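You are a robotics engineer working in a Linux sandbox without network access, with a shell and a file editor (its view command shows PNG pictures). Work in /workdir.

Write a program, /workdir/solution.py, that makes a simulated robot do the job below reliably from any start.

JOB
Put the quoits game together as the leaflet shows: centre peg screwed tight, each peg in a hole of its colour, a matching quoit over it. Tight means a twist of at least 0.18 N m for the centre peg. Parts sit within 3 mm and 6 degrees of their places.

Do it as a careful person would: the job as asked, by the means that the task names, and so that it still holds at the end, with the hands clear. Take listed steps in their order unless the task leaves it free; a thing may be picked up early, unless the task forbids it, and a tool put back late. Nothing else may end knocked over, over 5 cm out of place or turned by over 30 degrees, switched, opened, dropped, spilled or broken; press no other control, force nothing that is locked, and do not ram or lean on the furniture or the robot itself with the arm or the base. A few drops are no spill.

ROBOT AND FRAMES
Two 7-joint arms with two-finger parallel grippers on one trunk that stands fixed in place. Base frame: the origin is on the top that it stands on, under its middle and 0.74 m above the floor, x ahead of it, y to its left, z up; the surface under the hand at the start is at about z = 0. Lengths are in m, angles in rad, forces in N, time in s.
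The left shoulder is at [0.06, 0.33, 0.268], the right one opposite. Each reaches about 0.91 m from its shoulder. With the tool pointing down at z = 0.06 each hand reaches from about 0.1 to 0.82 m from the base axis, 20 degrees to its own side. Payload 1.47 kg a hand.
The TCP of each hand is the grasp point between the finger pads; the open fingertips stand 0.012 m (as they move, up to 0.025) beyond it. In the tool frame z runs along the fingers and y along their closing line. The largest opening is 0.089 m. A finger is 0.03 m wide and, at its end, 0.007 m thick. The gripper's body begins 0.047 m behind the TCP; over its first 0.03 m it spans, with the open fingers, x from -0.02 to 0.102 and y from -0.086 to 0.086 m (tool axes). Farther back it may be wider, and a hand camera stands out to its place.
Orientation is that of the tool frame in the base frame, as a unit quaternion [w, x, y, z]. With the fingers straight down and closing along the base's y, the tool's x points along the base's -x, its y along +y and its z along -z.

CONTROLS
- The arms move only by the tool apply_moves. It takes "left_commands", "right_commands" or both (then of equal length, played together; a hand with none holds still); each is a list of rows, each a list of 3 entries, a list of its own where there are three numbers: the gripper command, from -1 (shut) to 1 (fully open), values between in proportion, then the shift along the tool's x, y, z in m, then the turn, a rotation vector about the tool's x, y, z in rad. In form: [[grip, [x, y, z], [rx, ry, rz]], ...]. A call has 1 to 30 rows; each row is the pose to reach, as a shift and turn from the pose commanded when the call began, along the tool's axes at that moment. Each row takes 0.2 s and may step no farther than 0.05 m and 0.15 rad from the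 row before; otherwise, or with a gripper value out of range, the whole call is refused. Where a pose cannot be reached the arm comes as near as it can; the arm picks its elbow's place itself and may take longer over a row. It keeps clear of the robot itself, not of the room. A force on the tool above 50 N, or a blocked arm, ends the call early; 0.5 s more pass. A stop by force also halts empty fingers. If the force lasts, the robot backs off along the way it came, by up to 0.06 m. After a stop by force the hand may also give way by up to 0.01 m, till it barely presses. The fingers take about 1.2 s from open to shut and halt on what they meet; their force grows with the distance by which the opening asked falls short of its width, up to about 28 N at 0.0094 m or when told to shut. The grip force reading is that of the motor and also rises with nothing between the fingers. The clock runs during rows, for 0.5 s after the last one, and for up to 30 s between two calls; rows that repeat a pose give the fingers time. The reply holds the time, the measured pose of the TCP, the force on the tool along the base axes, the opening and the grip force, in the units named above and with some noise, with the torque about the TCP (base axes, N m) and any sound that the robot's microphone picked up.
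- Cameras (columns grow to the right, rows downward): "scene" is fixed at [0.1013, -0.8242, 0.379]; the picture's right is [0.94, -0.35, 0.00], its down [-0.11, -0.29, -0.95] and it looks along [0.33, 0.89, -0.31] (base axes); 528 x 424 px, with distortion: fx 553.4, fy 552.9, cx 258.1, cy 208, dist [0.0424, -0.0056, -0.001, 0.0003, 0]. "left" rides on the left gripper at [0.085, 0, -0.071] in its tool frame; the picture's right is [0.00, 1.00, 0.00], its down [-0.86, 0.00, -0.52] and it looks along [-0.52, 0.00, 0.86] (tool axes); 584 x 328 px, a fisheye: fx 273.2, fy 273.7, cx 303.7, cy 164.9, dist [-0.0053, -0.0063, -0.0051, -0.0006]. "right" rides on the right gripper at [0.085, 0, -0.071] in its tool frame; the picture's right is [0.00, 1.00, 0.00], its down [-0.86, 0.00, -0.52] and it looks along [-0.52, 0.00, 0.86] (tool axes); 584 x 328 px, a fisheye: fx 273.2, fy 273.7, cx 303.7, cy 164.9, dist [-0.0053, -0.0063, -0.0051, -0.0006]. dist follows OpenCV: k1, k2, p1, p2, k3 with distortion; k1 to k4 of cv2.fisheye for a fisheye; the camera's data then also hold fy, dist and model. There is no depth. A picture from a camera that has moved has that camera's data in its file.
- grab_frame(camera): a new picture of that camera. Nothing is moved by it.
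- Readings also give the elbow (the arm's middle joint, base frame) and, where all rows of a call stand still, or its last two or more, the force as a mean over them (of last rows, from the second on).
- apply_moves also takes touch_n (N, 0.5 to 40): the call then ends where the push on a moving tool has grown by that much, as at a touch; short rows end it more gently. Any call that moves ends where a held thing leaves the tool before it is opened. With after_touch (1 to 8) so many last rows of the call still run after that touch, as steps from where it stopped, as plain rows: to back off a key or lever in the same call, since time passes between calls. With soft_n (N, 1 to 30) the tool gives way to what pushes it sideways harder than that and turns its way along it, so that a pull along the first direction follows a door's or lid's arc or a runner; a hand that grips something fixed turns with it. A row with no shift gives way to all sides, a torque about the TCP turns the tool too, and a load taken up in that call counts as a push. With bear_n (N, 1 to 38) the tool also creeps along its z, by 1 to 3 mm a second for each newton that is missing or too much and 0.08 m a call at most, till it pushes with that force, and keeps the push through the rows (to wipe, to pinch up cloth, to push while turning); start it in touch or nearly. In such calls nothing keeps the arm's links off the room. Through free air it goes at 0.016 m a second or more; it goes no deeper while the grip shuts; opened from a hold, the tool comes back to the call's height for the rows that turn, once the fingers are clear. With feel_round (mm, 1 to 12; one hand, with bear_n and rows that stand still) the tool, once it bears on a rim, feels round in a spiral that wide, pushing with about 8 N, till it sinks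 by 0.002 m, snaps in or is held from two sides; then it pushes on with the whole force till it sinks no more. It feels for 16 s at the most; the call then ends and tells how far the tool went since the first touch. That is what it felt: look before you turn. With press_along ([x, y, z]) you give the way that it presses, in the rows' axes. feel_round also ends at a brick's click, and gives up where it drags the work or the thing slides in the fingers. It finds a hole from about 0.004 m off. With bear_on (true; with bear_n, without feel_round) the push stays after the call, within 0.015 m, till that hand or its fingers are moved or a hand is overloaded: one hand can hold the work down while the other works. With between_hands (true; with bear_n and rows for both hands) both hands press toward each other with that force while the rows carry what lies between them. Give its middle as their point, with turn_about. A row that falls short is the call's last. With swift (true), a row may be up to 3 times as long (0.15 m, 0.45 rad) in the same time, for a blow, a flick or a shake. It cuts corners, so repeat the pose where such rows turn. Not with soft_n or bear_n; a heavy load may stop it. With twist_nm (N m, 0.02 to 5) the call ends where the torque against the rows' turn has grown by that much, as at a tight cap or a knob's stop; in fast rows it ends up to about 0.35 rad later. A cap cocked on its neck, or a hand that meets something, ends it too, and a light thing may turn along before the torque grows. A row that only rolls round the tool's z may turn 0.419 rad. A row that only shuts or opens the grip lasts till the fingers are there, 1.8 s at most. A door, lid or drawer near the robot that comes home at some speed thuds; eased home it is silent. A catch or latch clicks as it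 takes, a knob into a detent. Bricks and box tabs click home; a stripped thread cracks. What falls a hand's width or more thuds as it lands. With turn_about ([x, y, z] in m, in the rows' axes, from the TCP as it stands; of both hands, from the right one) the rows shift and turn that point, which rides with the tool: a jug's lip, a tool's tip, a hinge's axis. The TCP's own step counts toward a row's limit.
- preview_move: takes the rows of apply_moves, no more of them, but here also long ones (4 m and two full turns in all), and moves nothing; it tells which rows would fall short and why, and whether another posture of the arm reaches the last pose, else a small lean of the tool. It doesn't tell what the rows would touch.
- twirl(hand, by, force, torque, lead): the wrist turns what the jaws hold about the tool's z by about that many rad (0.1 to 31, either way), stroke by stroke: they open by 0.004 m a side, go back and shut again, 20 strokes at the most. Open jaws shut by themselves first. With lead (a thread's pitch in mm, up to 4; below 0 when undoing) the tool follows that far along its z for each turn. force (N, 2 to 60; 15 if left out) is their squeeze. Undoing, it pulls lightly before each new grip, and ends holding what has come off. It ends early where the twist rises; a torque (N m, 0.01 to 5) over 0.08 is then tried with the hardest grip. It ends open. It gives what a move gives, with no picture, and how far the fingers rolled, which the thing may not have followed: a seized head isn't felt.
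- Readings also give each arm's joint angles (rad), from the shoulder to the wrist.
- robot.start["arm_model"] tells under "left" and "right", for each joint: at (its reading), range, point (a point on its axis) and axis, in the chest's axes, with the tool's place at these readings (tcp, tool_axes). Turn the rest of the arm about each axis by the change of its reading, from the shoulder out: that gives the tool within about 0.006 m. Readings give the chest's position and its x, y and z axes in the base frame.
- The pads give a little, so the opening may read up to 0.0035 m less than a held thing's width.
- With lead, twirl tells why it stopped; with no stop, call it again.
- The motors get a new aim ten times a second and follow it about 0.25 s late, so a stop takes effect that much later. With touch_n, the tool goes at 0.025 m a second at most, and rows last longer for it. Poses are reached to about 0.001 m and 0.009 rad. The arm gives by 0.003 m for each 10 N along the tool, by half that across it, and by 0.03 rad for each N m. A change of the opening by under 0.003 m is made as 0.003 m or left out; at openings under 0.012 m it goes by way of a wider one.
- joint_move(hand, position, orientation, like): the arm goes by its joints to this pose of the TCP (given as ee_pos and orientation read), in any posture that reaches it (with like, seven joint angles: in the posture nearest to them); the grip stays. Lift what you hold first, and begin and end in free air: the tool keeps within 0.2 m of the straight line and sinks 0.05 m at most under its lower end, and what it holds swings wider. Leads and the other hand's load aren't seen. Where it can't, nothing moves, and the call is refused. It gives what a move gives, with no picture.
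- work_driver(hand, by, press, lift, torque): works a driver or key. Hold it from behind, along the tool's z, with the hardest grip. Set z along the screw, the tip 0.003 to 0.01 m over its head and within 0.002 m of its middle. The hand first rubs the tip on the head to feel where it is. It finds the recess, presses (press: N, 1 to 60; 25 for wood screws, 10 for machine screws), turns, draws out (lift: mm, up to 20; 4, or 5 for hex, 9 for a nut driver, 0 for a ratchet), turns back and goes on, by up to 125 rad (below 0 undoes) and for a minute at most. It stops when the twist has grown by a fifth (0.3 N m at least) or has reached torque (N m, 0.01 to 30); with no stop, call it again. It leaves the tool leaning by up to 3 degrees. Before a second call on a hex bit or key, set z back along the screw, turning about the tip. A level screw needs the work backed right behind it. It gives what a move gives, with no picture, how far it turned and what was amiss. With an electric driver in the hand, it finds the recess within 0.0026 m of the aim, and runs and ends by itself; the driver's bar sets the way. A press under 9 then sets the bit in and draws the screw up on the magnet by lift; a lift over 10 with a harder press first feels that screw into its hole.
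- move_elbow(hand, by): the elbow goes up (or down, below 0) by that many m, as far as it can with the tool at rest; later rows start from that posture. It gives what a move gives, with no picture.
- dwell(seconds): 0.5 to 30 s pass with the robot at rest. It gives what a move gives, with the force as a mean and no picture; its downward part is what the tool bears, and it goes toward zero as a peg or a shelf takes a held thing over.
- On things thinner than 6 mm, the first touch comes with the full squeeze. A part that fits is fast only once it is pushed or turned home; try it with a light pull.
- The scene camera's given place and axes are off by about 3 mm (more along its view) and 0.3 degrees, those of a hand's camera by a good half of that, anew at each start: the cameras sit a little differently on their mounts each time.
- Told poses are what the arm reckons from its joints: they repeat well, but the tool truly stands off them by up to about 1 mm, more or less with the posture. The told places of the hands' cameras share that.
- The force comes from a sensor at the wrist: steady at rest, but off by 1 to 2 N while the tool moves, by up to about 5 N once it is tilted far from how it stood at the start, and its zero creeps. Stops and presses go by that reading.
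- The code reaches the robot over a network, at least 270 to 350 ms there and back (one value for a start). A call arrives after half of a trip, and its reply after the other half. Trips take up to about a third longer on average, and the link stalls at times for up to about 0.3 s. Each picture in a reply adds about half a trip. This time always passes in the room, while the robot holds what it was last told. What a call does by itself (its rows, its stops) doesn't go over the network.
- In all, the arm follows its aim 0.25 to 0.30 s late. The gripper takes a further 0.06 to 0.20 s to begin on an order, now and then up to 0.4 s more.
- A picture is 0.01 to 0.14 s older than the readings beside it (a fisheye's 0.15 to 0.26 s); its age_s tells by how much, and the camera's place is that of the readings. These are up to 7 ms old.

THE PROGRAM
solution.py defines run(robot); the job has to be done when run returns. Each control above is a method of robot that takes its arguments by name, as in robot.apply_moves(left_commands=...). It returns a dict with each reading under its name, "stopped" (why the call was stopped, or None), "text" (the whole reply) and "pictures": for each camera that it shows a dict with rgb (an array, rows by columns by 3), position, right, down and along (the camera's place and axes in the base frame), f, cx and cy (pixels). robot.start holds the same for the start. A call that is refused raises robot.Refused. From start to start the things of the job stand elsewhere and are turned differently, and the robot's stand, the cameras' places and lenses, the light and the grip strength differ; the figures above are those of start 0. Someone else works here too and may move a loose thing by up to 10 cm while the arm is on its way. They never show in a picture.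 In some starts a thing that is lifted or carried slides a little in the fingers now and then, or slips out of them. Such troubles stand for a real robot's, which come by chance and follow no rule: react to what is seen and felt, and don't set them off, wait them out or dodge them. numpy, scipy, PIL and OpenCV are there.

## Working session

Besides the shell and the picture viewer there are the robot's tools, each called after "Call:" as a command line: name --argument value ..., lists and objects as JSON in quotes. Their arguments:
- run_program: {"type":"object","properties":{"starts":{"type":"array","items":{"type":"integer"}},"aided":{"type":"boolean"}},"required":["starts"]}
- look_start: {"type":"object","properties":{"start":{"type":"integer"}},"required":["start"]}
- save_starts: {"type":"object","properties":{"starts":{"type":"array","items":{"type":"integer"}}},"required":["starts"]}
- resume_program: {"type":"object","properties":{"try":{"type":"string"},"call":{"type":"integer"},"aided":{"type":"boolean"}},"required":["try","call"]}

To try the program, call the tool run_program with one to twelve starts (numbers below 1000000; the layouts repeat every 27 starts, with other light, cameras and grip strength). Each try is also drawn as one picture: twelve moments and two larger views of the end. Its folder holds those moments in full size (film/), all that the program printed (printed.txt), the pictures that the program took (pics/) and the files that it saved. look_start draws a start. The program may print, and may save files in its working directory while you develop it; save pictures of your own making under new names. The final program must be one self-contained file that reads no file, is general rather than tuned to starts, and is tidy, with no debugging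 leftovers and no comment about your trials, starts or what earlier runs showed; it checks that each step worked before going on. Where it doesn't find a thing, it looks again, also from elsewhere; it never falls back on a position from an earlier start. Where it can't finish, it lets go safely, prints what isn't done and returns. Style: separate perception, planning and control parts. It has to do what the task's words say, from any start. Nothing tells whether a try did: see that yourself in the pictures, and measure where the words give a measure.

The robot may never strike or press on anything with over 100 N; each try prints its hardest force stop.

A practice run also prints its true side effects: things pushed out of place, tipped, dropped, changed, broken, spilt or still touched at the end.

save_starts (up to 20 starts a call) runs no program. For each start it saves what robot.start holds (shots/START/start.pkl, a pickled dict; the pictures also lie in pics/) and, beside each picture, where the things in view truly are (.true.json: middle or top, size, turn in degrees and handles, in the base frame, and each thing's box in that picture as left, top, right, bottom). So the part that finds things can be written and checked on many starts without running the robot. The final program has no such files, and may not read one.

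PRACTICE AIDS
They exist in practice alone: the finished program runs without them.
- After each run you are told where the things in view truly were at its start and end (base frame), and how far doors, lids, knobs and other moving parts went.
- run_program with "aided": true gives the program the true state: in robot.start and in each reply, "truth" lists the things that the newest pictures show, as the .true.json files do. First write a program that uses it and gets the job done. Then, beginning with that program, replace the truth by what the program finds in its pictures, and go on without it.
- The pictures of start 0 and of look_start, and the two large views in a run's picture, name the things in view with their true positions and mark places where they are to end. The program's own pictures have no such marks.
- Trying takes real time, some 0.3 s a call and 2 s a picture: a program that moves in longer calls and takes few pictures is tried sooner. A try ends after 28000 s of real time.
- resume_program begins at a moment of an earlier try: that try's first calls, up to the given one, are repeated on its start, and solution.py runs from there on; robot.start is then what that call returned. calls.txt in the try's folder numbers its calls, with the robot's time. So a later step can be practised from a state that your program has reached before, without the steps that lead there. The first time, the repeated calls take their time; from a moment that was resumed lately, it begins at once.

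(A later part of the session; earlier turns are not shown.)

Call:
run_program --starts '[101,102,103,104,105,106,107,108,109,112,114,115]' --aided true

```text
start 101: the program did not end by itself; ended at 9 s after 9 calls; force stops 0; side effects: none; picture: runs/026_start101/film.png
truly, at the start (base frame, m): lower bar middle [0.434, 0.219, 0.016], turned -123.0 degrees; upper bar middle [0.561, 0.565, 0.01], turned -86.0 degrees; blue peg middle [0.727, 0.439, 0.055], turned -129.0 degrees; blue quoit middle [0.249, -0.051, 0.007], turned -40.0 degrees; red peg middle [0.696, 0.4, 0.055], turned -129.0 degrees; red quoit middle [0.11, 0.102, 0.007], turned 72.0 degrees; red peg middle [0.664, 0.361, 0.055], turned -129.0 degrees; red quoit middle [0.294, 0.256, 0.007], turned 142.0 degrees; blue peg middle [0.633, 0.322, 0.055], turned -129.0 degrees; blue quoit middle [0.144, -0.168, 0.007], turned -113.0 degrees; centre peg middle [0.302, 0.436, 0.014], turned 180.0 degrees; leaflet middle [0.555, -0.024, 0.133], turned -139.0 degrees; peg holder middle [0.68, 0.38, 0.011], turned -129.0 degrees
truly, at the end (base frame, m): lower bar middle [0.434, 0.219, 0.016], turned -123.0 degrees; upper bar middle [0.561, 0.565, 0.01], turned -86.0 degrees; blue peg middle [0.727, 0.439, 0.055], turned -129.0 degrees; blue quoit middle [0.249, -0.051, 0.007], turned -40.0 degrees; red peg middle [0.696, 0.4, 0.055], turned -129.0 degrees; red quoit middle [0.11, 0.102, 0.007], turned 72.0 degrees; red peg middle [0.664, 0.361, 0.055], turned -129.0 degrees; red quoit middle [0.294, 0.256, 0.007], turned 142.0 degrees; blue peg middle [0.633, 0.322, 0.055], turned -129.0 degrees; blue quoit middle [0.144, -0.168, 0.007], turned -113.0 degrees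; centre peg middle [0.302, 0.436, 0.014], turned 180.0 degrees; leaflet middle [0.555, -0.024, 0.133], turned -139.0 degrees; peg holder middle [0.68, 0.38, 0.011], turned -129.0 degrees

start 102: the program ran to its end; ended at 1196 s after 550 calls; force stops 0; side effects: none; picture: runs/026_start102/film.png
truly, at the start (base frame, m): lower bar middle [0.3, 0.02, 0.016], turned -92.0 degrees; upper bar middle [0.189, 0.266, 0.01], turned 96.0 degrees; blue peg middle [0.372, 0.402, 0.055], turned -100.0 degrees; blue quoit middle [0.413, -0.134, 0.007], turned 6.0 degrees; red peg middle [0.363, 0.353, 0.055], turned -100.0 degrees; red quoit middle [0.345, -0.402, 0.007], turned -68.0 degrees; red peg middle [0.354, 0.304, 0.055], turned -100.0 degrees; red quoit middle [0.431, 0.051, 0.007], turned -90.0 degrees; blue peg middle [0.345, 0.255, 0.055], turned -100.0 degrees; blue quoit middle [0.193, -0.192, 0.007], turned -138.0 degrees; centre peg middle [0.456, 0.216, 0.014], turned -116.0 degrees; leaflet middle [0.624, 0.081, 0.133], turned -90.0 degrees; peg holder middle [0.358, 0.328, 0.011], turned -100.0 degrees
truly, at the end (base frame, m): lower bar middle [0.309, 0.011, 0.016], turned -86.0 degrees; upper bar middle [0.309, 0.012, 0.01], turned 5.0 degrees; blue peg middle [0.127, -0.283, 0.009], turned 64.0 degrees; blue quoit middle [0.416, 0.02, 0.027], turned -4.0 degrees; red quoit middle [0.318, -0.096, 0.027], turned -4.0 degrees; red peg middle [0.301, 0.119, 0.053], turned -101.0 degrees; red quoit middle [0.301, 0.119, 0.027], turned -74.0 degrees; blue peg middle [0.416, 0.021, 0.053], turned -70.0 degrees; blue quoit middle [0.2, 0.003, 0.027], turned 109.0 degrees; centre peg middle [0.309, 0.011, 0.079], turned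 -71.0 degrees
[801] Trouble: not seen in place: red peg
[991] Trouble: not seen in place: blue peg
[1039] MOVED blue peg [-36.3, 40.2, -39.0] [-8.2,7.4,-0.0]t90/90.0
[1133] Trouble: not seen in place: blue peg
[1146] Trouble: no hand can bring the blue peg to its place
[1149] Trouble: no hand can bring the blue peg to its place
[1154] Trouble: no hand can bring the blue peg to its place
[1168] Trouble: no hand can bring the blue peg to its place
[1171] Trouble: no hand can bring the blue peg to its place
[1180] Trouble: no hand can bring the blue peg to its place
[1195] Trouble: no hand can bring the blue peg to its place
[1195] CAPPED

start 103: the program ran to its end; ended at 770 s after 365 calls; force stops 0; side effects: none; picture: runs/026_start103/film.png
truly, at the start (base frame, m): lower bar middle [0.337, 0.323, 0.016], turned -18.0 degrees; upper bar middle [0.145, 0.53, 0.01], turned -35.0 degrees; blue peg middle [0.394, 0.586, 0.055], turned -114.0 degrees; blue quoit middle [0.187, 0.187, 0.007], turned -69.0 degrees; red peg middle [0.374, 0.54, 0.055], turned -114.0 degrees; red quoit middle [0.225, -0.109, 0.007], turned 141.0 degrees; red peg middle [0.354, 0.494, 0.055], turned -114.0 degrees; red quoit middle [0.401, 0.081, 0.007], turned -1.0 degrees; blue peg middle [0.334, 0.449, 0.055], turned -114.0 degrees; blue quoit middle [0.282, -0.244, 0.007], turned -110.0 degrees; centre peg middle [0.339, 0.191, 0.014], turned -158.0 degrees; leaflet middle [0.625, 0.167, 0.133], turned -86.0 degrees; peg holder middle [0.364, 0.517, 0.011], turned -114.0 degrees
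truly, at the end (base frame, m): lower bar middle [0.203, 0.699, 0.016], turned 18.0 degrees; upper bar middle [0.203, 0.698, 0.01], turned -72.0 degrees; blue peg middle [0.17, 0.801, 0.053], turned -74.0 degrees; blue quoit middle [0.237, 0.595, 0.027], turned -80.0 degrees; red peg middle [0.306, 0.732, 0.053], turned -89.0 degrees; red quoit middle [0.306, 0.732, 0.027], turned -101.0 degrees; red peg middle [0.101, 0.664, 0.053], turned -58.0 degrees; red quoit middle [0.1, 0.665, 0.027], turned 107.0 degrees; blue peg middle [0.236, 0.595, 0.053], turned -89.0 degrees; blue quoit middle [0.169, 0.801, 0.027], turned 15.0 degrees; centre peg middle [0.203, 0.699, 0.079], turned -170.0 degrees
[766] JUDGE 0.0 1.4 1.0 1.0 twist 0.29
[770] The quoits game is put together.

start 104: the program ran to its end; ended at 746 s after 342 calls; force stops 0; side effects: none; picture: runs/026_start104/film.png
truly, at the start (base frame, m): lower bar middle [0.091, 0.195, 0.016], turned 166.0 degrees; upper bar middle [0.181, 0.527, 0.01], turned 96.0 degrees; blue peg middle [0.336, 0.592, 0.055], turned -100.0 degrees; blue quoit middle [0.351, 0.018, 0.007], turned 62.0 degrees; red peg middle [0.327, 0.543, 0.055], turned -100.0 degrees; red quoit middle [0.143, -0.131, 0.007], turned 55.0 degrees; red peg middle [0.318, 0.494, 0.055], turned -100.0 degrees; red quoit middle [0.154, 0.02, 0.007], turned 153.0 degrees; blue peg middle [0.309, 0.445, 0.055], turned -100.0 degrees; blue quoit middle [0.273, -0.187, 0.007], turned -11.0 degrees; centre peg middle [0.487, 0.265, 0.014], turned 67.0 degrees; leaflet middle [0.648, 0.127, 0.133], turned -90.0 degrees; peg holder middle [0.322, 0.518, 0.011], turned -100.0 degrees
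truly, at the end (base frame, m): lower bar middle [0.542, 0.53, 0.016], turned -53.0 degrees; upper bar middle [0.542, 0.53, 0.01], turned -143.0 degrees; blue peg middle [0.456, 0.464, 0.053], turned -142.0 degrees; blue quoit middle [0.457, 0.465, 0.027], turned 145.0 degrees; red peg middle [0.478, 0.617, 0.053], turned -111.0 degrees; red quoit middle [0.478, 0.616, 0.027], turned 165.0 degrees; red peg middle [0.606, 0.444, 0.053], turned -128.0 degrees; red quoit middle [0.606, 0.443, 0.027], turned 38.0 degrees; blue peg middle [0.628, 0.595, 0.053], turned -98.0 degrees; blue quoit middle [0.627, 0.597, 0.027], turned 100.0 degrees; centre peg middle [0.542, 0.53, 0.079], turned -77.0 degrees
[100] Trouble: the fingers met something on their way down to the upper bar
[113] MOVED upper bar [44.0, 75.6, 0.0] [0.9,0.5,-0.0]y-0.2
[739] JUDGE 1.0 1.0 2.2 1.4 twist 0.28
[745] The quoits game is put together.

start 105: the program ran to its end; ended at 875 s after 364 calls; force stops 0; side effects: none; picture: runs/026_start105/film.png
truly, at the start (base frame, m): lower bar middle [0.349, 0.042, 0.016], turned 18.0 degrees; upper bar middle [0.472, 0.505, 0.01], turned -142.0 degrees; blue peg middle [0.525, 0.426, 0.055], turned -127.0 degrees; blue quoit middle [0.186, 0.302, 0.007], turned 132.0 degrees; red peg middle [0.495, 0.386, 0.055], turned -127.0 degrees; red quoit middle [0.162, 0.117, 0.007], turned 33.0 degrees; red peg middle [0.465, 0.346, 0.055], turned -127.0 degrees; red quoit middle [0.0, 0.18, 0.007], turned 174.0 degrees; blue peg middle [0.435, 0.306, 0.055], turned -127.0 degrees; blue quoit middle [0.15, -0.167, 0.007], turned -23.0 degrees; centre peg middle [0.547, 0.145, 0.014], turned -162.0 degrees; leaflet middle [0.572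, -0.059, 0.133], turned -135.0 degrees; peg holder middle [0.48, 0.366, 0.011], turned -127.0 degrees
truly, at the end (base frame, m): lower bar middle [0.289, -0.009, 0.016], turned 3.0 degrees; upper bar middle [0.289, -0.008, 0.01], turned 93.0 degrees; blue peg middle [0.294, -0.116, 0.053], turned 154.0 degrees; blue quoit middle [0.284, 0.099, 0.027], turned 166.0 degrees; red peg middle [0.397, -0.003, 0.053], turned -175.0 degrees; red quoit middle [0.395, -0.002, 0.027], turned 107.0 degrees; red peg middle [0.181, -0.014, 0.053], turned 155.0 degrees; red quoit middle [0.18, -0.014, 0.027], turned -76.0 degrees; blue peg middle [0.283, 0.099, 0.053], turned -167.0 degrees; blue quoit middle [0.293, -0.118, 0.027], turned -179.0 degrees; centre peg middle [0.289, -0.009, 0.079], turned 102.0 degrees
[871] JUDGE 2.2 1.0 2.2 1.0 twist 0.26
[874] The quoits game is put together.

start 106: the program ran to its end; ended at 845 s after 349 calls; force stops 0; side effects: none; picture: runs/026_start106/film.png
truly, at the start (base frame, m): lower bar middle [0.177, 0.088, 0.016], turned -73.0 degrees; upper bar middle [0.419, 0.442, 0.01], turned -107.0 degrees; blue peg middle [0.3, 0.427, 0.055], turned -88.0 degrees; blue quoit middle [0.09, -0.172, 0.007], turned 111.0 degrees; red peg middle [0.302, 0.377, 0.055], turned -88.0 degrees; red quoit middle [0.283, -0.175, 0.007], turned -136.0 degrees; red peg middle [0.304, 0.327, 0.055], turned -88.0 degrees; red quoit middle [0.367, 0.018, 0.007], turned 170.0 degrees; blue peg middle [0.306, 0.277, 0.055], turned -88.0 degrees; blue quoit middle [0.501, -0.253, 0.007], turned 62.0 degrees; centre peg middle [0.394, 0.123, 0.014], turned 159.0 degrees; leaflet middle [0.629, 0.049, 0.133], turned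 -94.0 degrees; peg holder middle [0.303, 0.352, 0.011], turned -88.0 degrees
truly, at the end (base frame, m): lower bar middle [0.327, -0.024, 0.016], turned -61.0 degrees; upper bar middle [0.327, -0.024, 0.01], turned -150.0 degrees; blue peg middle [0.233, -0.078, 0.053], turned -178.0 degrees; blue quoit middle [0.421, 0.03, 0.027], turned 168.0 degrees; red peg middle [0.38, -0.118, 0.053], turned -75.0 degrees; red quoit middle [0.274, 0.069, 0.027], turned -83.0 degrees; red peg middle [0.275, 0.07, 0.053], turned -105.0 degrees; red quoit middle [0.381, -0.118, 0.027], turned 35.0 degrees; blue peg middle [0.421, 0.03, 0.053], turned -104.0 degrees; blue quoit middle [0.233, -0.078, 0.027], turned 74.0 degrees; centre peg middle [0.327, -0.024, 0.079], turned 137.0 degrees
[838] JUDGE 1.4 1.0 0.0 0.0 twist 0.33
[844] The quoits game is put together.

start 107: the program ran to its end; ended at 994 s after 410 calls; force stops 0; side effects: none; picture: runs/026_start107/film.png
truly, at the start (base frame, m): lower bar middle [0.292, 0.174, 0.016], turned -154.0 degrees; upper bar middle [0.083, 0.522, 0.01], turned 28.0 degrees; blue peg middle [0.26, 0.636, 0.055], turned -87.0 degrees; blue quoit middle [0.022, 0.157, 0.007], turned -70.0 degrees; red peg middle [0.263, 0.586, 0.055], turned -87.0 degrees; red quoit middle [0.164, -0.045, 0.007], turned 31.0 degrees; red peg middle [0.266, 0.536, 0.055], turned -87.0 degrees; red quoit middle [0.438, -0.065, 0.007], turned -78.0 degrees; blue peg middle [0.269, 0.486, 0.055], turned -87.0 degrees; blue quoit middle [0.254, -0.221, 0.007], turned -97.0 degrees; centre peg middle [0.364, 0.383, 0.014], turned -117.0 degrees; leaflet middle [0.583, 0.226, 0.133], turned -85.0 degrees; peg holder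 middle [0.264, 0.561, 0.011], turned -87.0 degrees
truly, at the end (base frame, m): lower bar middle [0.302, 0.078, 0.016], turned -178.0 degrees; upper bar middle [0.302, 0.077, 0.01], turned -87.0 degrees; blue peg middle [0.306, -0.03, 0.053], turned 156.0 degrees; blue quoit middle [0.297, 0.184, 0.027], turned -100.0 degrees; red peg middle [0.41, 0.081, 0.053], turned -174.0 degrees; red quoit middle [0.41, 0.082, 0.027], turned 122.0 degrees; red peg middle [0.194, 0.073, 0.053], turned 169.0 degrees; red quoit middle [0.194, 0.073, 0.027], turned 99.0 degrees; blue peg middle [0.296, 0.185, 0.053], turned -161.0 degrees; blue quoit middle [0.307, -0.03, 0.027], turned -115.0 degrees; centre peg middle [0.302, 0.078, 0.079], turned -5.0 degrees
[88] Trouble: the fingers met something on their way down to the upper bar
[103] MOVED upper bar [8.5, 53.9, -0.0] [-0.4,0.1,-0.0]y-0.0
[925] Trouble: the blue quoit does not sit right
[984] JUDGE 1.0 0.0 1.0 1.4 twist 0.38
[994] The quoits game is put together.

start 108: the program ran to its end; ended at 904 s after 407 calls; force stops 0; side effects: none; picture: runs/026_start108/film.png
truly, at the start (base frame, m): lower bar middle [0.346, 0.04, 0.016], turned -93.0 degrees; upper bar middle [0.403, 0.347, 0.01], turned 69.0 degrees; blue peg middle [0.232, 0.422, 0.055], turned -77.0 degrees; blue quoit middle [0.226, -0.275, 0.007], turned -162.0 degrees; red peg middle [0.243, 0.373, 0.055], turned -77.0 degrees; red quoit middle [0.17, -0.075, 0.007], turned -144.0 degrees; red peg middle [0.254, 0.325, 0.055], turned -77.0 degrees; red quoit middle [0.455, -0.017, 0.007], turned -57.0 degrees; blue peg middle [0.265, 0.276, 0.055], turned -77.0 degrees; blue quoit middle [0.428, -0.267, 0.007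], turned -28.0 degrees; centre peg middle [0.265, 0.09, 0.014], turned 81.0 degrees; leaflet middle [0.643, 0.04, 0.133], turned -89.0 degrees; peg holder middle [0.248, 0.349, 0.011], turned -77.0 degrees
truly, at the end (base frame, m): lower bar middle [0.541, -0.421, 0.016], turned -107.0 degrees; upper bar middle [0.54, -0.422, 0.01], turned -17.0 degrees; blue peg middle [0.437, -0.39, 0.053], turned 134.0 degrees; blue quoit middle [0.644, -0.454, 0.027], turned 144.0 degrees; red peg middle [0.509, -0.525, 0.053], turned -136.0 degrees; red quoit middle [0.51, -0.524, 0.027], turned 152.0 degrees; red peg middle [0.573, -0.318, 0.053], turned -149.0 degrees; red quoit middle [0.574, -0.318, 0.027], turned -75.0 degrees; blue peg middle [0.644, -0.453, 0.053], turned 165.0 degrees; blue quoit middle [0.438, -0.389, 0.027], turned -28.0 degrees; centre peg middle [0.541, -0.421, 0.079], turned -41.0 degrees
[719] Trouble: the right arm was stopped (right hand): the held thing left the tool; the commanded pose is now the measured one
[719] Trouble: the red quoit slipped out of the fingers
[846] Trouble: the blue quoit does not sit right
[898] JUDGE 1.0 1.4 1.0 1.4 twist 0.34
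[904] The quoits game is put together.

start 109: the program ran to its end; ended at 829 s after 324 calls; force stops 0; side effects: none; picture: runs/026_start109/film.png
truly, at the start (base frame, m): lower bar middle [0.422, 0.463, 0.016], turned -113.0 degrees; upper bar middle [0.164, 0.289, 0.01], turned 96.0 degrees; blue peg middle [0.258, 0.6, 0.055], turned -80.0 degrees; blue quoit middle [0.264, -0.008, 0.007], turned -80.0 degrees; red peg middle [0.267, 0.551, 0.055], turned -80.0 degrees; red quoit middle [0.191, -0.179, 0.007], turned 156.0 degrees; red peg middle [0.275, 0.502, 0.055], turned -80.0 degrees; red quoit middle [0.342, 0.12, 0.007], turned 69.0 degrees; blue peg middle [0.284, 0.453, 0.055], turned -80.0 degrees; blue quoit middle [0.411, -0.157, 0.007], turned 89.0 degrees; centre peg middle [0.298, 0.27, 0.014], turned -122.0 degrees; leaflet middle [0.618, 0.187, 0.133], turned -88.0 degrees; peg holder middle [0.271, 0.526, 0.011], turned -80.0 degrees
truly, at the end (base frame, m): lower bar middle [0.513, 0.588, 0.016], turned 63.0 degrees; upper bar middle [0.513, 0.588, 0.01], turned -27.0 degrees; blue peg middle [0.417, 0.637, 0.053], turned -102.0 degrees; blue quoit middle [0.609, 0.537, 0.027], turned -68.0 degrees; red peg middle [0.464, 0.492, 0.053], turned -116.0 degrees; red quoit middle [0.563, 0.685, 0.027], turned -66.0 degrees; red peg middle [0.563, 0.684, 0.053], turned -87.0 degrees; red quoit middle [0.466, 0.492, 0.027], turned -24.0 degrees; blue peg middle [0.609, 0.538, 0.053], turned -88.0 degrees; blue quoit middle [0.417, 0.637, 0.027], turned -30.0 degrees; centre peg middle [0.513, 0.588, 0.079], turned -17.0 degrees
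[824] JUDGE 1.0 2.0 1.0 0.0 twist 0.37
[828] The quoits game is put together.

start 112: the program ran to its end; ended at 923 s after 413 calls; force stops 0; side effects: none; picture: runs/026_start112/film.png
truly, at the start (base frame, m): lower bar middle [0.439, 0.131, 0.016], turned -94.0 degrees; upper bar middle [0.189, 0.264, 0.01], turned 96.0 degrees; blue peg middle [0.306, 0.2, 0.055], turned -85.0 degrees; blue quoit middle [0.306, -0.348, 0.007], turned 116.0 degrees; red peg middle [0.311, 0.15, 0.055], turned -85.0 degrees; red quoit middle [0.127, -0.627, 0.007], turned 119.0 degrees; red peg middle [0.315, 0.1, 0.055], turned -85.0 degrees; red quoit middle [0.108, -0.179, 0.007], turned -112.0 degrees; blue peg middle [0.32, 0.051, 0.055], turned -85.0 degrees; blue quoit middle [0.396, -0.55, 0.007], turned 16.0 degrees; centre peg middle [0.149, -0.061, 0.014], turned 152.0 degrees; leaflet middle [0.627, -0.1, 0.133], turned -83.0 degrees; peg holder middle [0.313, 0.125, 0.011], turned -85.0 degrees
truly, at the end (base frame, m): lower bar middle [0.374, -0.1, 0.016], turned -116.0 degrees; upper bar middle [0.373, -0.1, 0.01], turned 154.0 degrees; blue peg middle [0.47, -0.147, 0.053], turned -134.0 degrees; blue quoit middle [0.471, -0.147, 0.027], turned 151.0 degrees; red peg middle [0.42, -0.003, 0.053], turned -105.0 degrees; red quoit middle [0.327, -0.198, 0.027], turned 96.0 degrees; red peg middle [0.327, -0.197, 0.053], turned -102.0 degrees; red quoit middle [0.421, -0.003, 0.027], turned -46.0 degrees; blue peg middle [0.276, -0.054, 0.053], turned -104.0 degrees; blue quoit middle [0.275, -0.054, 0.027], turned 125.0 degrees; centre peg middle [0.374, -0.1, 0.079], turned 35.0 degrees
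[605] Trouble: the red quoit cannot be brought to its place
[741] Trouble: the blue quoit cannot be brought to its place
[859] Trouble: the blue quoit does not sit right
[910] JUDGE 1.0 1.0 1.0 1.0 twist 0.29
[922] The quoits game is put together.

start 114: the program ran to its end; ended at 867 s after 345 calls; force stops 0; side effects: none; picture: runs/026_start114/film.png
truly, at the start (base frame, m): lower bar middle [0.232, 0.308, 0.016], turned 95.0 degrees; upper bar middle [0.175, 0.599, 0.01], turned -61.0 degrees; blue peg middle [0.383, 0.671, 0.055], turned -91.0 degrees; blue quoit middle [0.156, 0.025, 0.007], turned -77.0 degrees; red peg middle [0.382, 0.621, 0.055], turned -91.0 degrees; red quoit middle [0.313, -0.156, 0.007], turned 118.0 degrees; red peg middle [0.381, 0.571, 0.055], turned -91.0 degrees; red quoit middle [0.352, 0.238, 0.007], turned 118.0 degrees; blue peg middle [0.38, 0.521, 0.055], turned -91.0 degrees; blue quoit middle [0.299, 0.091, 0.007], turned -164.0 degrees; centre peg middle [0.397, 0.413, 0.014], turned -87.0 degrees; peg holder middle [0.382, 0.596, 0.011], turned -91.0 degrees; leaflet middle [0.629, 0.34, 0.133], turned -83.0 degrees
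truly, at the end (base frame, m): lower bar middle [0.439, -0.031, 0.016], turned 94.0 degrees; upper bar middle [0.439, -0.031, 0.01], turned -175.0 degrees; blue peg middle [0.332, -0.04, 0.053], turned 170.0 degrees; blue quoit middle [0.332, -0.041, 0.027], turned -70.0 degrees; red peg middle [0.432, 0.076, 0.053], turned -175.0 degrees; red quoit middle [0.447, -0.14, 0.027], turned 149.0 degrees; red peg middle [0.446, -0.139, 0.053], turned -176.0 degrees; red quoit middle [0.431, 0.076, 0.027], turned 134.0 degrees; blue peg middle [0.547, -0.023, 0.053], turned -159.0 degrees; blue quoit middle [0.546, -0.022, 0.027], turned -162.0 degrees; centre peg middle [0.439, -0.031, 0.079], turned -93.0 degrees
[860] JUDGE 1.0 1.4 1.4 1.0 twist 0.27
[866] The quoits game is put together.

start 115: the program ran to its end; ended at 767 s after 367 calls; force stops 0; side effects: none; picture: runs/026_start115/film.png
truly, at the start (base frame, m): lower bar middle [0.196, 0.175, 0.016], turned -160.0 degrees; upper bar middle [0.322, 0.335, 0.01], turned 6.0 degrees; blue peg middle [0.186, 0.599, 0.055], turned -80.0 degrees; blue quoit middle [0.409, 0.15, 0.007], turned -103.0 degrees; red peg middle [0.194, 0.55, 0.055], turned -80.0 degrees; red quoit middle [0.182, 0.0, 0.007], turned 78.0 degrees; red peg middle [0.203, 0.501, 0.055], turned -80.0 degrees; red quoit middle [0.458, -0.041, 0.007], turned 25.0 degrees; blue peg middle [0.211, 0.451, 0.055], turned -80.0 degrees; blue quoit middle [0.192, -0.161, 0.007], turned -19.0 degrees; centre peg middle [0.317, 0.551, 0.014], turned 2.0 degrees; leaflet middle [0.599, 0.251, 0.133], turned -88.0 degrees; peg holder middle [0.198, 0.525, 0.011], turned -80.0 degrees
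truly, at the end (base frame, m): lower bar middle [0.422, 0.688, 0.016], turned -167.0 degrees; upper bar middle [0.422, 0.688, 0.01], turned 103.0 degrees; blue peg middle [0.447, 0.583, 0.053], turned -106.0 degrees; blue quoit middle [0.446, 0.583, 0.027], turned -102.0 degrees; red peg middle [0.317, 0.664, 0.053], turned -95.0 degrees; red quoit middle [0.315, 0.664, 0.027], turned -166.0 degrees; red peg middle [0.528, 0.712, 0.053], turned -63.0 degrees; red quoit middle [0.529, 0.712, 0.027], turned 54.0 degrees; blue peg middle [0.397, 0.794, 0.053], turned -62.0 degrees; blue quoit middle [0.396, 0.794, 0.027], turned 130.0 degrees; centre peg middle [0.422, 0.688, 0.079], turned 33.0 degrees; peg holder middle [0.198, 0.525, 0.011], turned -80.0 degrees
[670] Trouble: the left arm was stopped in row 5 (left hand): the held thing left the tool; the commanded pose is now the measured one
[670] Trouble: the blue quoit slipped out of the fingers
[763] JUDGE 2.0 1.0 1.0 1.0 twist 0.23
[766] The quoits game is put together.
```

```bash
cd /workdir; ls -la runs/026_start101 runs/026_start101/pics | head -40; cat runs/026_start101/printed.txt | tail -20; cat runs/026_start101/diag.txt | cut -c1-300; cat runs/026_start101/calls.txt
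```

```text
runs/026_start101:
total 1140
drwxr-xr-x  4 agent agent    4096 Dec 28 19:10 .
drwxr-xr-x 96 agent agent    4096 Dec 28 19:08 ..
-rw-r--r--  1 agent agent     174 Jan  1  1970 calls.txt
-rw-r--r--  1 agent agent     436 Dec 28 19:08 diag.txt
drwxr-xr-x  2 agent agent    4096 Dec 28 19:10 film
-rw-r--r--  1 agent agent 1002511 Jan  1  1970 film.png
drwxr-xr-x  2 agent agent    4096 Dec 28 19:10 pics
-rw-r--r--  1 agent agent       0 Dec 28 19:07 printed.txt
-rw-r--r--  1 agent agent  138714 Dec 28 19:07 solution.py

runs/026_start101/pics:
total 2664
drwxr-xr-x 2 agent agent   4096 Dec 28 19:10 .
drwxr-xr-x 4 agent agent   4096 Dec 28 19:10 ..
-rw-r--r-- 1 agent agent    274 Jan  1  1970 000_left.json
-rw-r--r-- 1 agent agent 315777 Jan  1  1970 000_left.png
-rw-r--r-- 1 agent agent    275 Jan  1  1970 000_right.json
-rw-r--r-- 1 agent agent 270886 Jan  1  1970 000_right.png
-rw-r--r-- 1 agent agent    276 Jan  1  1970 000_scene.json
-rw-r--r-- 1 agent agent 355376 Jan  1  1970 000_scene.png
-rw-r--r-- 1 agent agent    275 Jan  1  1970 002_left.json
-rw-r--r-- 1 agent agent 304700 Jan  1  1970 002_left.png
-rw-r--r-- 1 agent agent    275 Jan  1  1970 003_right.json
-rw-r--r-- 1 agent agent 276811 Jan  1  1970 003_right.png
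-rw-r--r-- 1 agent agent    281 Jan  1  1970 005_left.json
-rw-r--r-- 1 agent agent 306785 Jan  1  1970 005_left.png
-rw-r--r-- 1 agent agent    280 Jan  1  1970 007_right.json
-rw-r--r-- 1 agent agent 263572 Jan  1  1970 007_right.png
-rw-r--r-- 1 agent agent    281 Jan  1  1970 009_left.json
-rw-r--r-- 1 agent agent 302911 Jan  1  1970 009_left.png
-rw-r--r-- 1 agent agent    281 Jan  1  1970 010_right.json
-rw-r--r-- 1 agent agent 269404 Jan  1  1970 010_right.png
[   8 p8 c9]   stock 9 missing []
[   8 p8 c9] survey: missing [] mounts {'left': ([1.4, 2.0, -2.7], [-3.3, 1.6, 0.3]), 'right': ([0.3, 1.2, -0.0], [-1.7, -0.3, -0.4])} 
      h[0.667 0.381] lb[0.434 0.22 ] ub[0.558 0.563] cp[0.304 0.436]L rp[0.657 0.362] rp[0.689 0.4  ] bp[0.626 0.324] bp[0.722 0.438] rq[0.115 0.101] rq[0.296 0.257] bq[ 0.252 -0.05 ] bq[ 0.149 -0.165]
[   8 p8 c9] site [0.5  0.55] 90.0
[   8 p8 c9] SHIFT upper bar
1 2.0 s apply_moves
2 2.3 s grab_frame
3 2.9 s grab_frame
4 4.9 s apply_moves
5 5.3 s grab_frame
6 5.8 s grab_frame
7 7.9 s apply_moves
8 8.2 s grab_frame
9 8.7 s grab_frame
```

```bash
cd /workdir; grep -n "SOUND\|Trouble\|TAKE\|VERIFY\|STOP" runs/026_start102/diag.txt | cut -c1-200 | head -70
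```

```text
6:[  14 p8 c9] TAKE red quoit right cost 1.0 at [0.432 0.051 0.01 ] tilt 50 q [ 1.1  0.6  0.   1.6 -0.8  1.4  2.3]
16:[  69 p11 c26] TAKE upper bar right cost 2.0 at [0.19  0.264 0.01 ] tilt 0 q [ 1.3  0.4  0.   1.8  0.   0.9 -0.4]
32:[ 119 p15 c48] TAKE centre peg left cost 1.1 at [0.459 0.219 0.014] tilt 45 q [ 0.7  0.1  0.   2.4 -0.9  1.1  2.3]
41:[ 174 p18 c70] TAKE centre peg left cost 0.3 at [0.426 0.15  0.058] tilt 0 q [ 0.5 -0.2 -0.   2.3  0.   0.9 -0.3]
69:[ 310 p29 c135]    STOP apply_moves stopped in row 15 (left hand): the torque grew by the amount asked; the commanded pose is now the measured one
74:[ 324 p30 c145] TAKE blue peg right cost 0.3 at [0.343 0.253 0.055] tilt 0 q [ 1.1  0.7  0.   1.2 -0.   1.3 -0. ]
91:[ 380 p35 c174] TAKE blue peg left cost 0.5 at [0.369 0.399 0.055] tilt 0 q [-0.2 -0.5  0.   2.6  0.   1.   0.7]
105:[ 428 p39 c197] TAKE red peg left cost 0.5 at [0.361 0.349 0.055] tilt 0 q [-0.1 -0.5  0.   2.7  0.   1.   0.8]
125:[ 479 p45 c226] TAKE red peg left cost 0.7 at [0.353 0.302 0.055] tilt 0 q [ 0.1 -0.6  0.   2.7  0.   1.   0.4]
142:[ 521 p50 c248] TAKE red quoit right cost 3.1 at [ 0.501 -0.272  0.01 ] tilt 50 q [-0.4  0.7  0.4  1.5  0.3  1.7 -2.5]
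161:[ 582 p56 c275] TAKE blue quoit right cost 3.0 at [ 0.413 -0.134  0.01 ] tilt 50 q [-0.2  0.4  0.4  1.9  0.6  1.4 -2.4]
177:[ 627 p61 c294] TAKE red quoit right cost 3.2 at [ 0.343 -0.403  0.01 ] tilt 50 q [-1.   0.1  0.4  2.3  0.6  1.4 -2.6]
193:[ 668 p66 c313] TAKE blue quoit left cost 3.3 at [ 0.192 -0.192  0.01 ] tilt 50 q [ 1.   0.8  0.   1.3  0.6  1.7 -2.5]
210:[ 729 p71 c341] VERIFY 8
270:[ 801 p81 c375] Trouble: not seen in place: red peg
274:[ 808 p83 c379] TAKE red peg right cost 2.9 at [ 0.404 -0.067  0.009] tilt 0 q [ 0.7  0.1  0.   2.3  0.   0.8 -0.1]
285:[ 864 p86 c397] TAKE red peg right cost 1.8 at [ 0.422 -0.173  0.009] tilt 45 q [ 0.2 -0.3  0.   2.8  1.5  0.6 -2.1]
294:[ 902 p89 c412] TAKE red peg right cost 0.4 at [ 0.4   -0.225  0.048] tilt 0 q [ 0.3 -0.3  0.   2.5  0.   1.   0. ]
311:[ 941 p94 c433] VERIFY 8
352:[ 991 p101 c456] Trouble: not seen in place: blue peg
356:[ 997 p103 c460] TAKE blue peg left cost 2.9 at [ 0.249 -0.055  0.009] tilt 45 q [ 1.7  0.5 -0.4  1.7 -0.3  1.5  2.5]
368:[1040 p106 c476] TAKE blue peg left cost 0.9 at [ 0.139 -0.085  0.009] tilt 45 q [ 0.6  0.8  0.8  1.5 -0.1  1.7 -2.5]
377:[1082 p109 c492] TAKE blue peg left cost 0.5 at [ 0.151 -0.125  0.048] tilt 0 q [ 1.4  0.  -0.   2.1  0.   1.   0.1]
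391:[1123 p113 c512] VERIFY 1
404:[1133 p116 c518] Trouble: not seen in place: blue peg
413:[1147 p120 c526] Trouble: no hand can bring the blue peg to its place
417:[1150 p121 c528] Trouble: no hand can bring the blue peg to its place
421:[1155 p122 c531] Trouble: no hand can bring the blue peg to its place
425:[1169 p123 c537] Trouble: no hand can bring the blue peg to its place
429:[1172 p124 c539] Trouble: no hand can bring the blue peg to its place
433:[1181 p125 c542] Trouble: no hand can bring the blue peg to its place
437:[1195 p126 c549] Trouble: no hand can bring the blue peg to its place
```

```bash
cd /workdir; cat tmp/kin.py; ls shots | tr '\n' ' '; cat runs/026_start101/pics/009_left.json
```

```text
# kinematic dry run of the whole job with perfect perception
import os; os.environ['OMP_NUM_THREADS']='1'; os.environ['OPENBLAS_NUM_THREADS']='1'
import sys,pickle,time,json,glob,traceback; sys.path.insert(0,'/workdir/tmp'); os.chdir('/workdir')
import sol; from sol import *
from layouts import truth
np.set_printoptions(suppress=True, linewidth=200, legacy='1.25')
def tpart(t):
    n=t['name'];c=np.array(t['centre']);yaw=np.radians(t['yaw'])
    if 'bar' in n: return Part('bar','red' if 'lower' in n else 'blue',flat_pose(c[0],c[1],yaw))
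    if 'quoit' in n: return Part('quoit',n.split()[0],shift(c[0],c[1]))
    if 'holder' in n: return Part('holder','brown',flat_pose(c[0],c[1],yaw))
    if n=='leaflet': return None
    p=Part('centre peg','yellow',shift()) if 'centre' in n else Part('peg',n.split()[0],shift())
    return p.at(lying_pose(p,c[0],c[1],yaw) if t['tilt']>60 else shift(c[0],c[1],c[2]-p.rod[1]/2))
def setup(k):
    st=pickle.load(open(f'shots/{k}/start.pkl','rb')); T=truth(k)
    parts=[p for p in map(tpart,T) if p]
    if not any(p.kind=='holder' for p in parts):
        P=np.array([p.middle for p in parts if p.kind=='peg']); d=P[0]-P[1]; parts.append(Part('holder','brown',flat_pose(*P.mean(0)[:2],np.arctan2(d[1],d[0]))))
    rooms=pickle.load(open('tmp/rooms.pkl','rb')) if os.path.exists('tmp/rooms.pkl') else {}
    if k in rooms: room=Room(*rooms[k])
    else:
        t=[t for t in T if t['name']=='leaflet'][0]; yaw=np.radians(t['yaw'])
        if np.array([-np.sin(yaw),np.cos(yaw)])@(np.array(t['centre'][:2])-np.mean([p.middle[:2] for p in parts],0))<0: yaw+=np.pi
        leaf=flat_pose(*t['centre'][:2],yaw); ty=np.round(yaw/(np.pi/4))*np.pi/4
        room=Room(flat_pose(*t['centre'][:2],ty)@shift(0,.11-.407),np.array([.62,.407]),leaf)
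    return st,room,parts
class Fake:
    class Refused(Exception): pass
    def __init__(s,st):
        s.start=st; s.arms={h:Arm(st,h) for h in HANDS}; s.q={h:np.array(st[h+'_joint angles']) for h in HANDS}; s.gap={h:FULL_GAP for h in HANDS}; s.job=None; s.legs=0; s.travel=0; s.strokes=0; s.worst=1
    def reply(s,stopped=None):
        r={'stopped':stopped}
        for h in HANDS:
            T=s.arms[h].tool(s.q[h])[0]
            r.update({h+'_ee_pos':T[:3,3],h+'_orientation':np.roll(Rotation.from_matrix(T[:3,:3]).as_quat(),1),h+'_joint angles':s.q[h].copy(),h+'_finger_gap':s.gap[h],h+'_grip_force':25,h+'_moment':[0,0,0]})
        return r
    def dwell(s,seconds): return s.reply()
    def joint_move(s,hand,position,orientation,like):
        s.legs+=1; s.travel+=np.abs(np.array(like)-s.q[hand]).max(); s.q[hand]=np.array(like); return s.reply()
    def apply_moves(s,**k):
        stopped=None
        for h in HANDS:
            rows=k.get(h+'_commands')
            if not rows: continue
            T0=s.arms[h].tool(s.q[h])[0]; w=s.job and s.job.worker
            g=rows[-1][0]; s.gap[h]=(g+1)/2*FULL_GAP if g>-1 else s.closing
            for _,d,r in rows:
                T=T0@shift(*d)@turn(*r)
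                if w and s.job.scene.held and 'touch_n' in k and T[2,3]<T0[2,3]:
                    z=(T@w.grip)[2,3]
                    if z<s.floor: T=shift(z=s.floor-z)@T; stopped='touch'
                (q,),miss=s.arms[h].follow(s.q[h],T); s.q[h]=q
                if miss[0]>.002: print('   !! row falls short',h,miss.round(3)); break
                if stopped: break
            if w:
                if not s.arms[h].within_limits(s.q[h],0): print('   !! limit',h,s.q[h].round(2))
                room=w.planner.space(h,[],s.q[other_hand(h)]).room(s.q[h],hand_balls(s.gap[h]))[0]
                if room<-.003: print('   !! room',h,room.round(3))
            if 'twist_nm' in k and w: s.strokes+=1; stopped='twist' if s.strokes>2 else None
        return s.reply(stopped)
class FV:
    def __init__(s,eye): s.eye=eye
V='-v' in sys.argv
def dry(k,jitter=None):
    st,room,parts=setup(k); R=Fake(st)
    def survey(body):
        sc=Scene(room); body.look_round()
        for p in parts:
            q=[q for q in sc.missing if (q.kind,q.colour)==(p.kind,p.colour)]
            if q: q[0].pose=p.pose; sc.missing.remove(q[0]); sc.parts.append(q[0])
        return sc,[]
    sol.survey=survey; sol.in_plain_view=lambda v,p:True
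    Body.view=lambda s,c,p=None:FV(carry(s.hands[c].pose,EYE))
    Scene.track=lambda s,v,w=None:list(s.parts); Scene.sees_seat=lambda s,v,seat:True; Scene.measure_seat=lambda s,v,seat:True
    def mg(s,v): s.scene.held.pose=s.hand.pose@s.grip; return True
    Worker.measure_grip=mg; Body.refine_mount=lambda *a:None; FV.without=lambda s,p:s; FV.given=np.eye(4); sol.presence=lambda v,p:1.0; Worker.tighten=lambda s:.28
    def confirm(s,seat,v): seat.part.pose=seat.pose; return True
    Worker.confirm=confirm
    log=[]
    def take(s,p,r): R.closing=WIDTH[p.kind]; log.append(''.join(w[0] for w in p.name.split())+':'+r.hand[0]+'%.0f'%np.degrees(np.pi-lean(r.contact))); V and print(log[-1],p.middle.round(3)); return O['take'](s,p,r)
    def bring(s,seats): R.floor=seats[0].pose[2,3]+.004*(seats[0].name=='centre peg' and bool(seats[0].bar)); log[-1]+='*'*(not seats[0].bar); return O['bring'](s,seats)
    def screw(s): R.closing=.026; return O['screw_tight'](s)
    Worker.take,Worker.bring,Worker.screw_tight=take,bring,screw
    t=time.process_time(); job=Job(R); R.job=job
    if job.scene.missing and set(job.scene.missing)-{job.scene.holder}: print(k,'incomplete truth',[p.name for p in job.scene.missing]); return
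    job.work()
    try: job.withdraw()
    except Trouble as e: print('withdraw',e)
    print(k,'cpu %.0f legs %d travel %.0f'%(time.process_time()-t,R.legs,R.travel),'parks',[len(job.planner.parks[h]) for h in HANDS],'site',None if job.site is None else job.site[:2,3].round(2),' '.join(log),'UNDONE '+str(job.undone()) if job.undone() else 'ok',flush=True)
_fp=sol.find_path
STAT={}
def fp(space,*a):
    t=time.process_time(); r=_fp(space,*a); k=(type(space).__name__,bool(r)); c=STAT.setdefault(k,[0,0]); c[0]+=1; c[1]+=time.process_time()-t; return r
sol.find_path=fp
O={n:getattr(Worker,n) for n in ('take','bring','screw_tight')}
if __name__=='__main__':
    for k in [int(a) for a in sys.argv[1:] if a!='-v']:
        try: dry(k)
        except Exception: print(k,traceback.format_exc())
    print(STAT)
0 1 10 11 12 13 14 15 16 17 18 19 2 20 21 22 23 24 25 26 3 4 5 6 7 8 9 {"position": [0.3923, 0.3554, 0.3515], "right": [-0.9996, -0.0311, -0.0024], "down": [-0.0278, 0.8544, 0.5189], "along": [-0.0141, 0.5188, -0.8548], "f": 273.2, "cx": 303.7, "cy": 164.9, "fy": 273.7, "dist": [-0.0053, -0.0063, -0.0051, -0.0006], "model": "fisheye", "age_s": 0.194}
```

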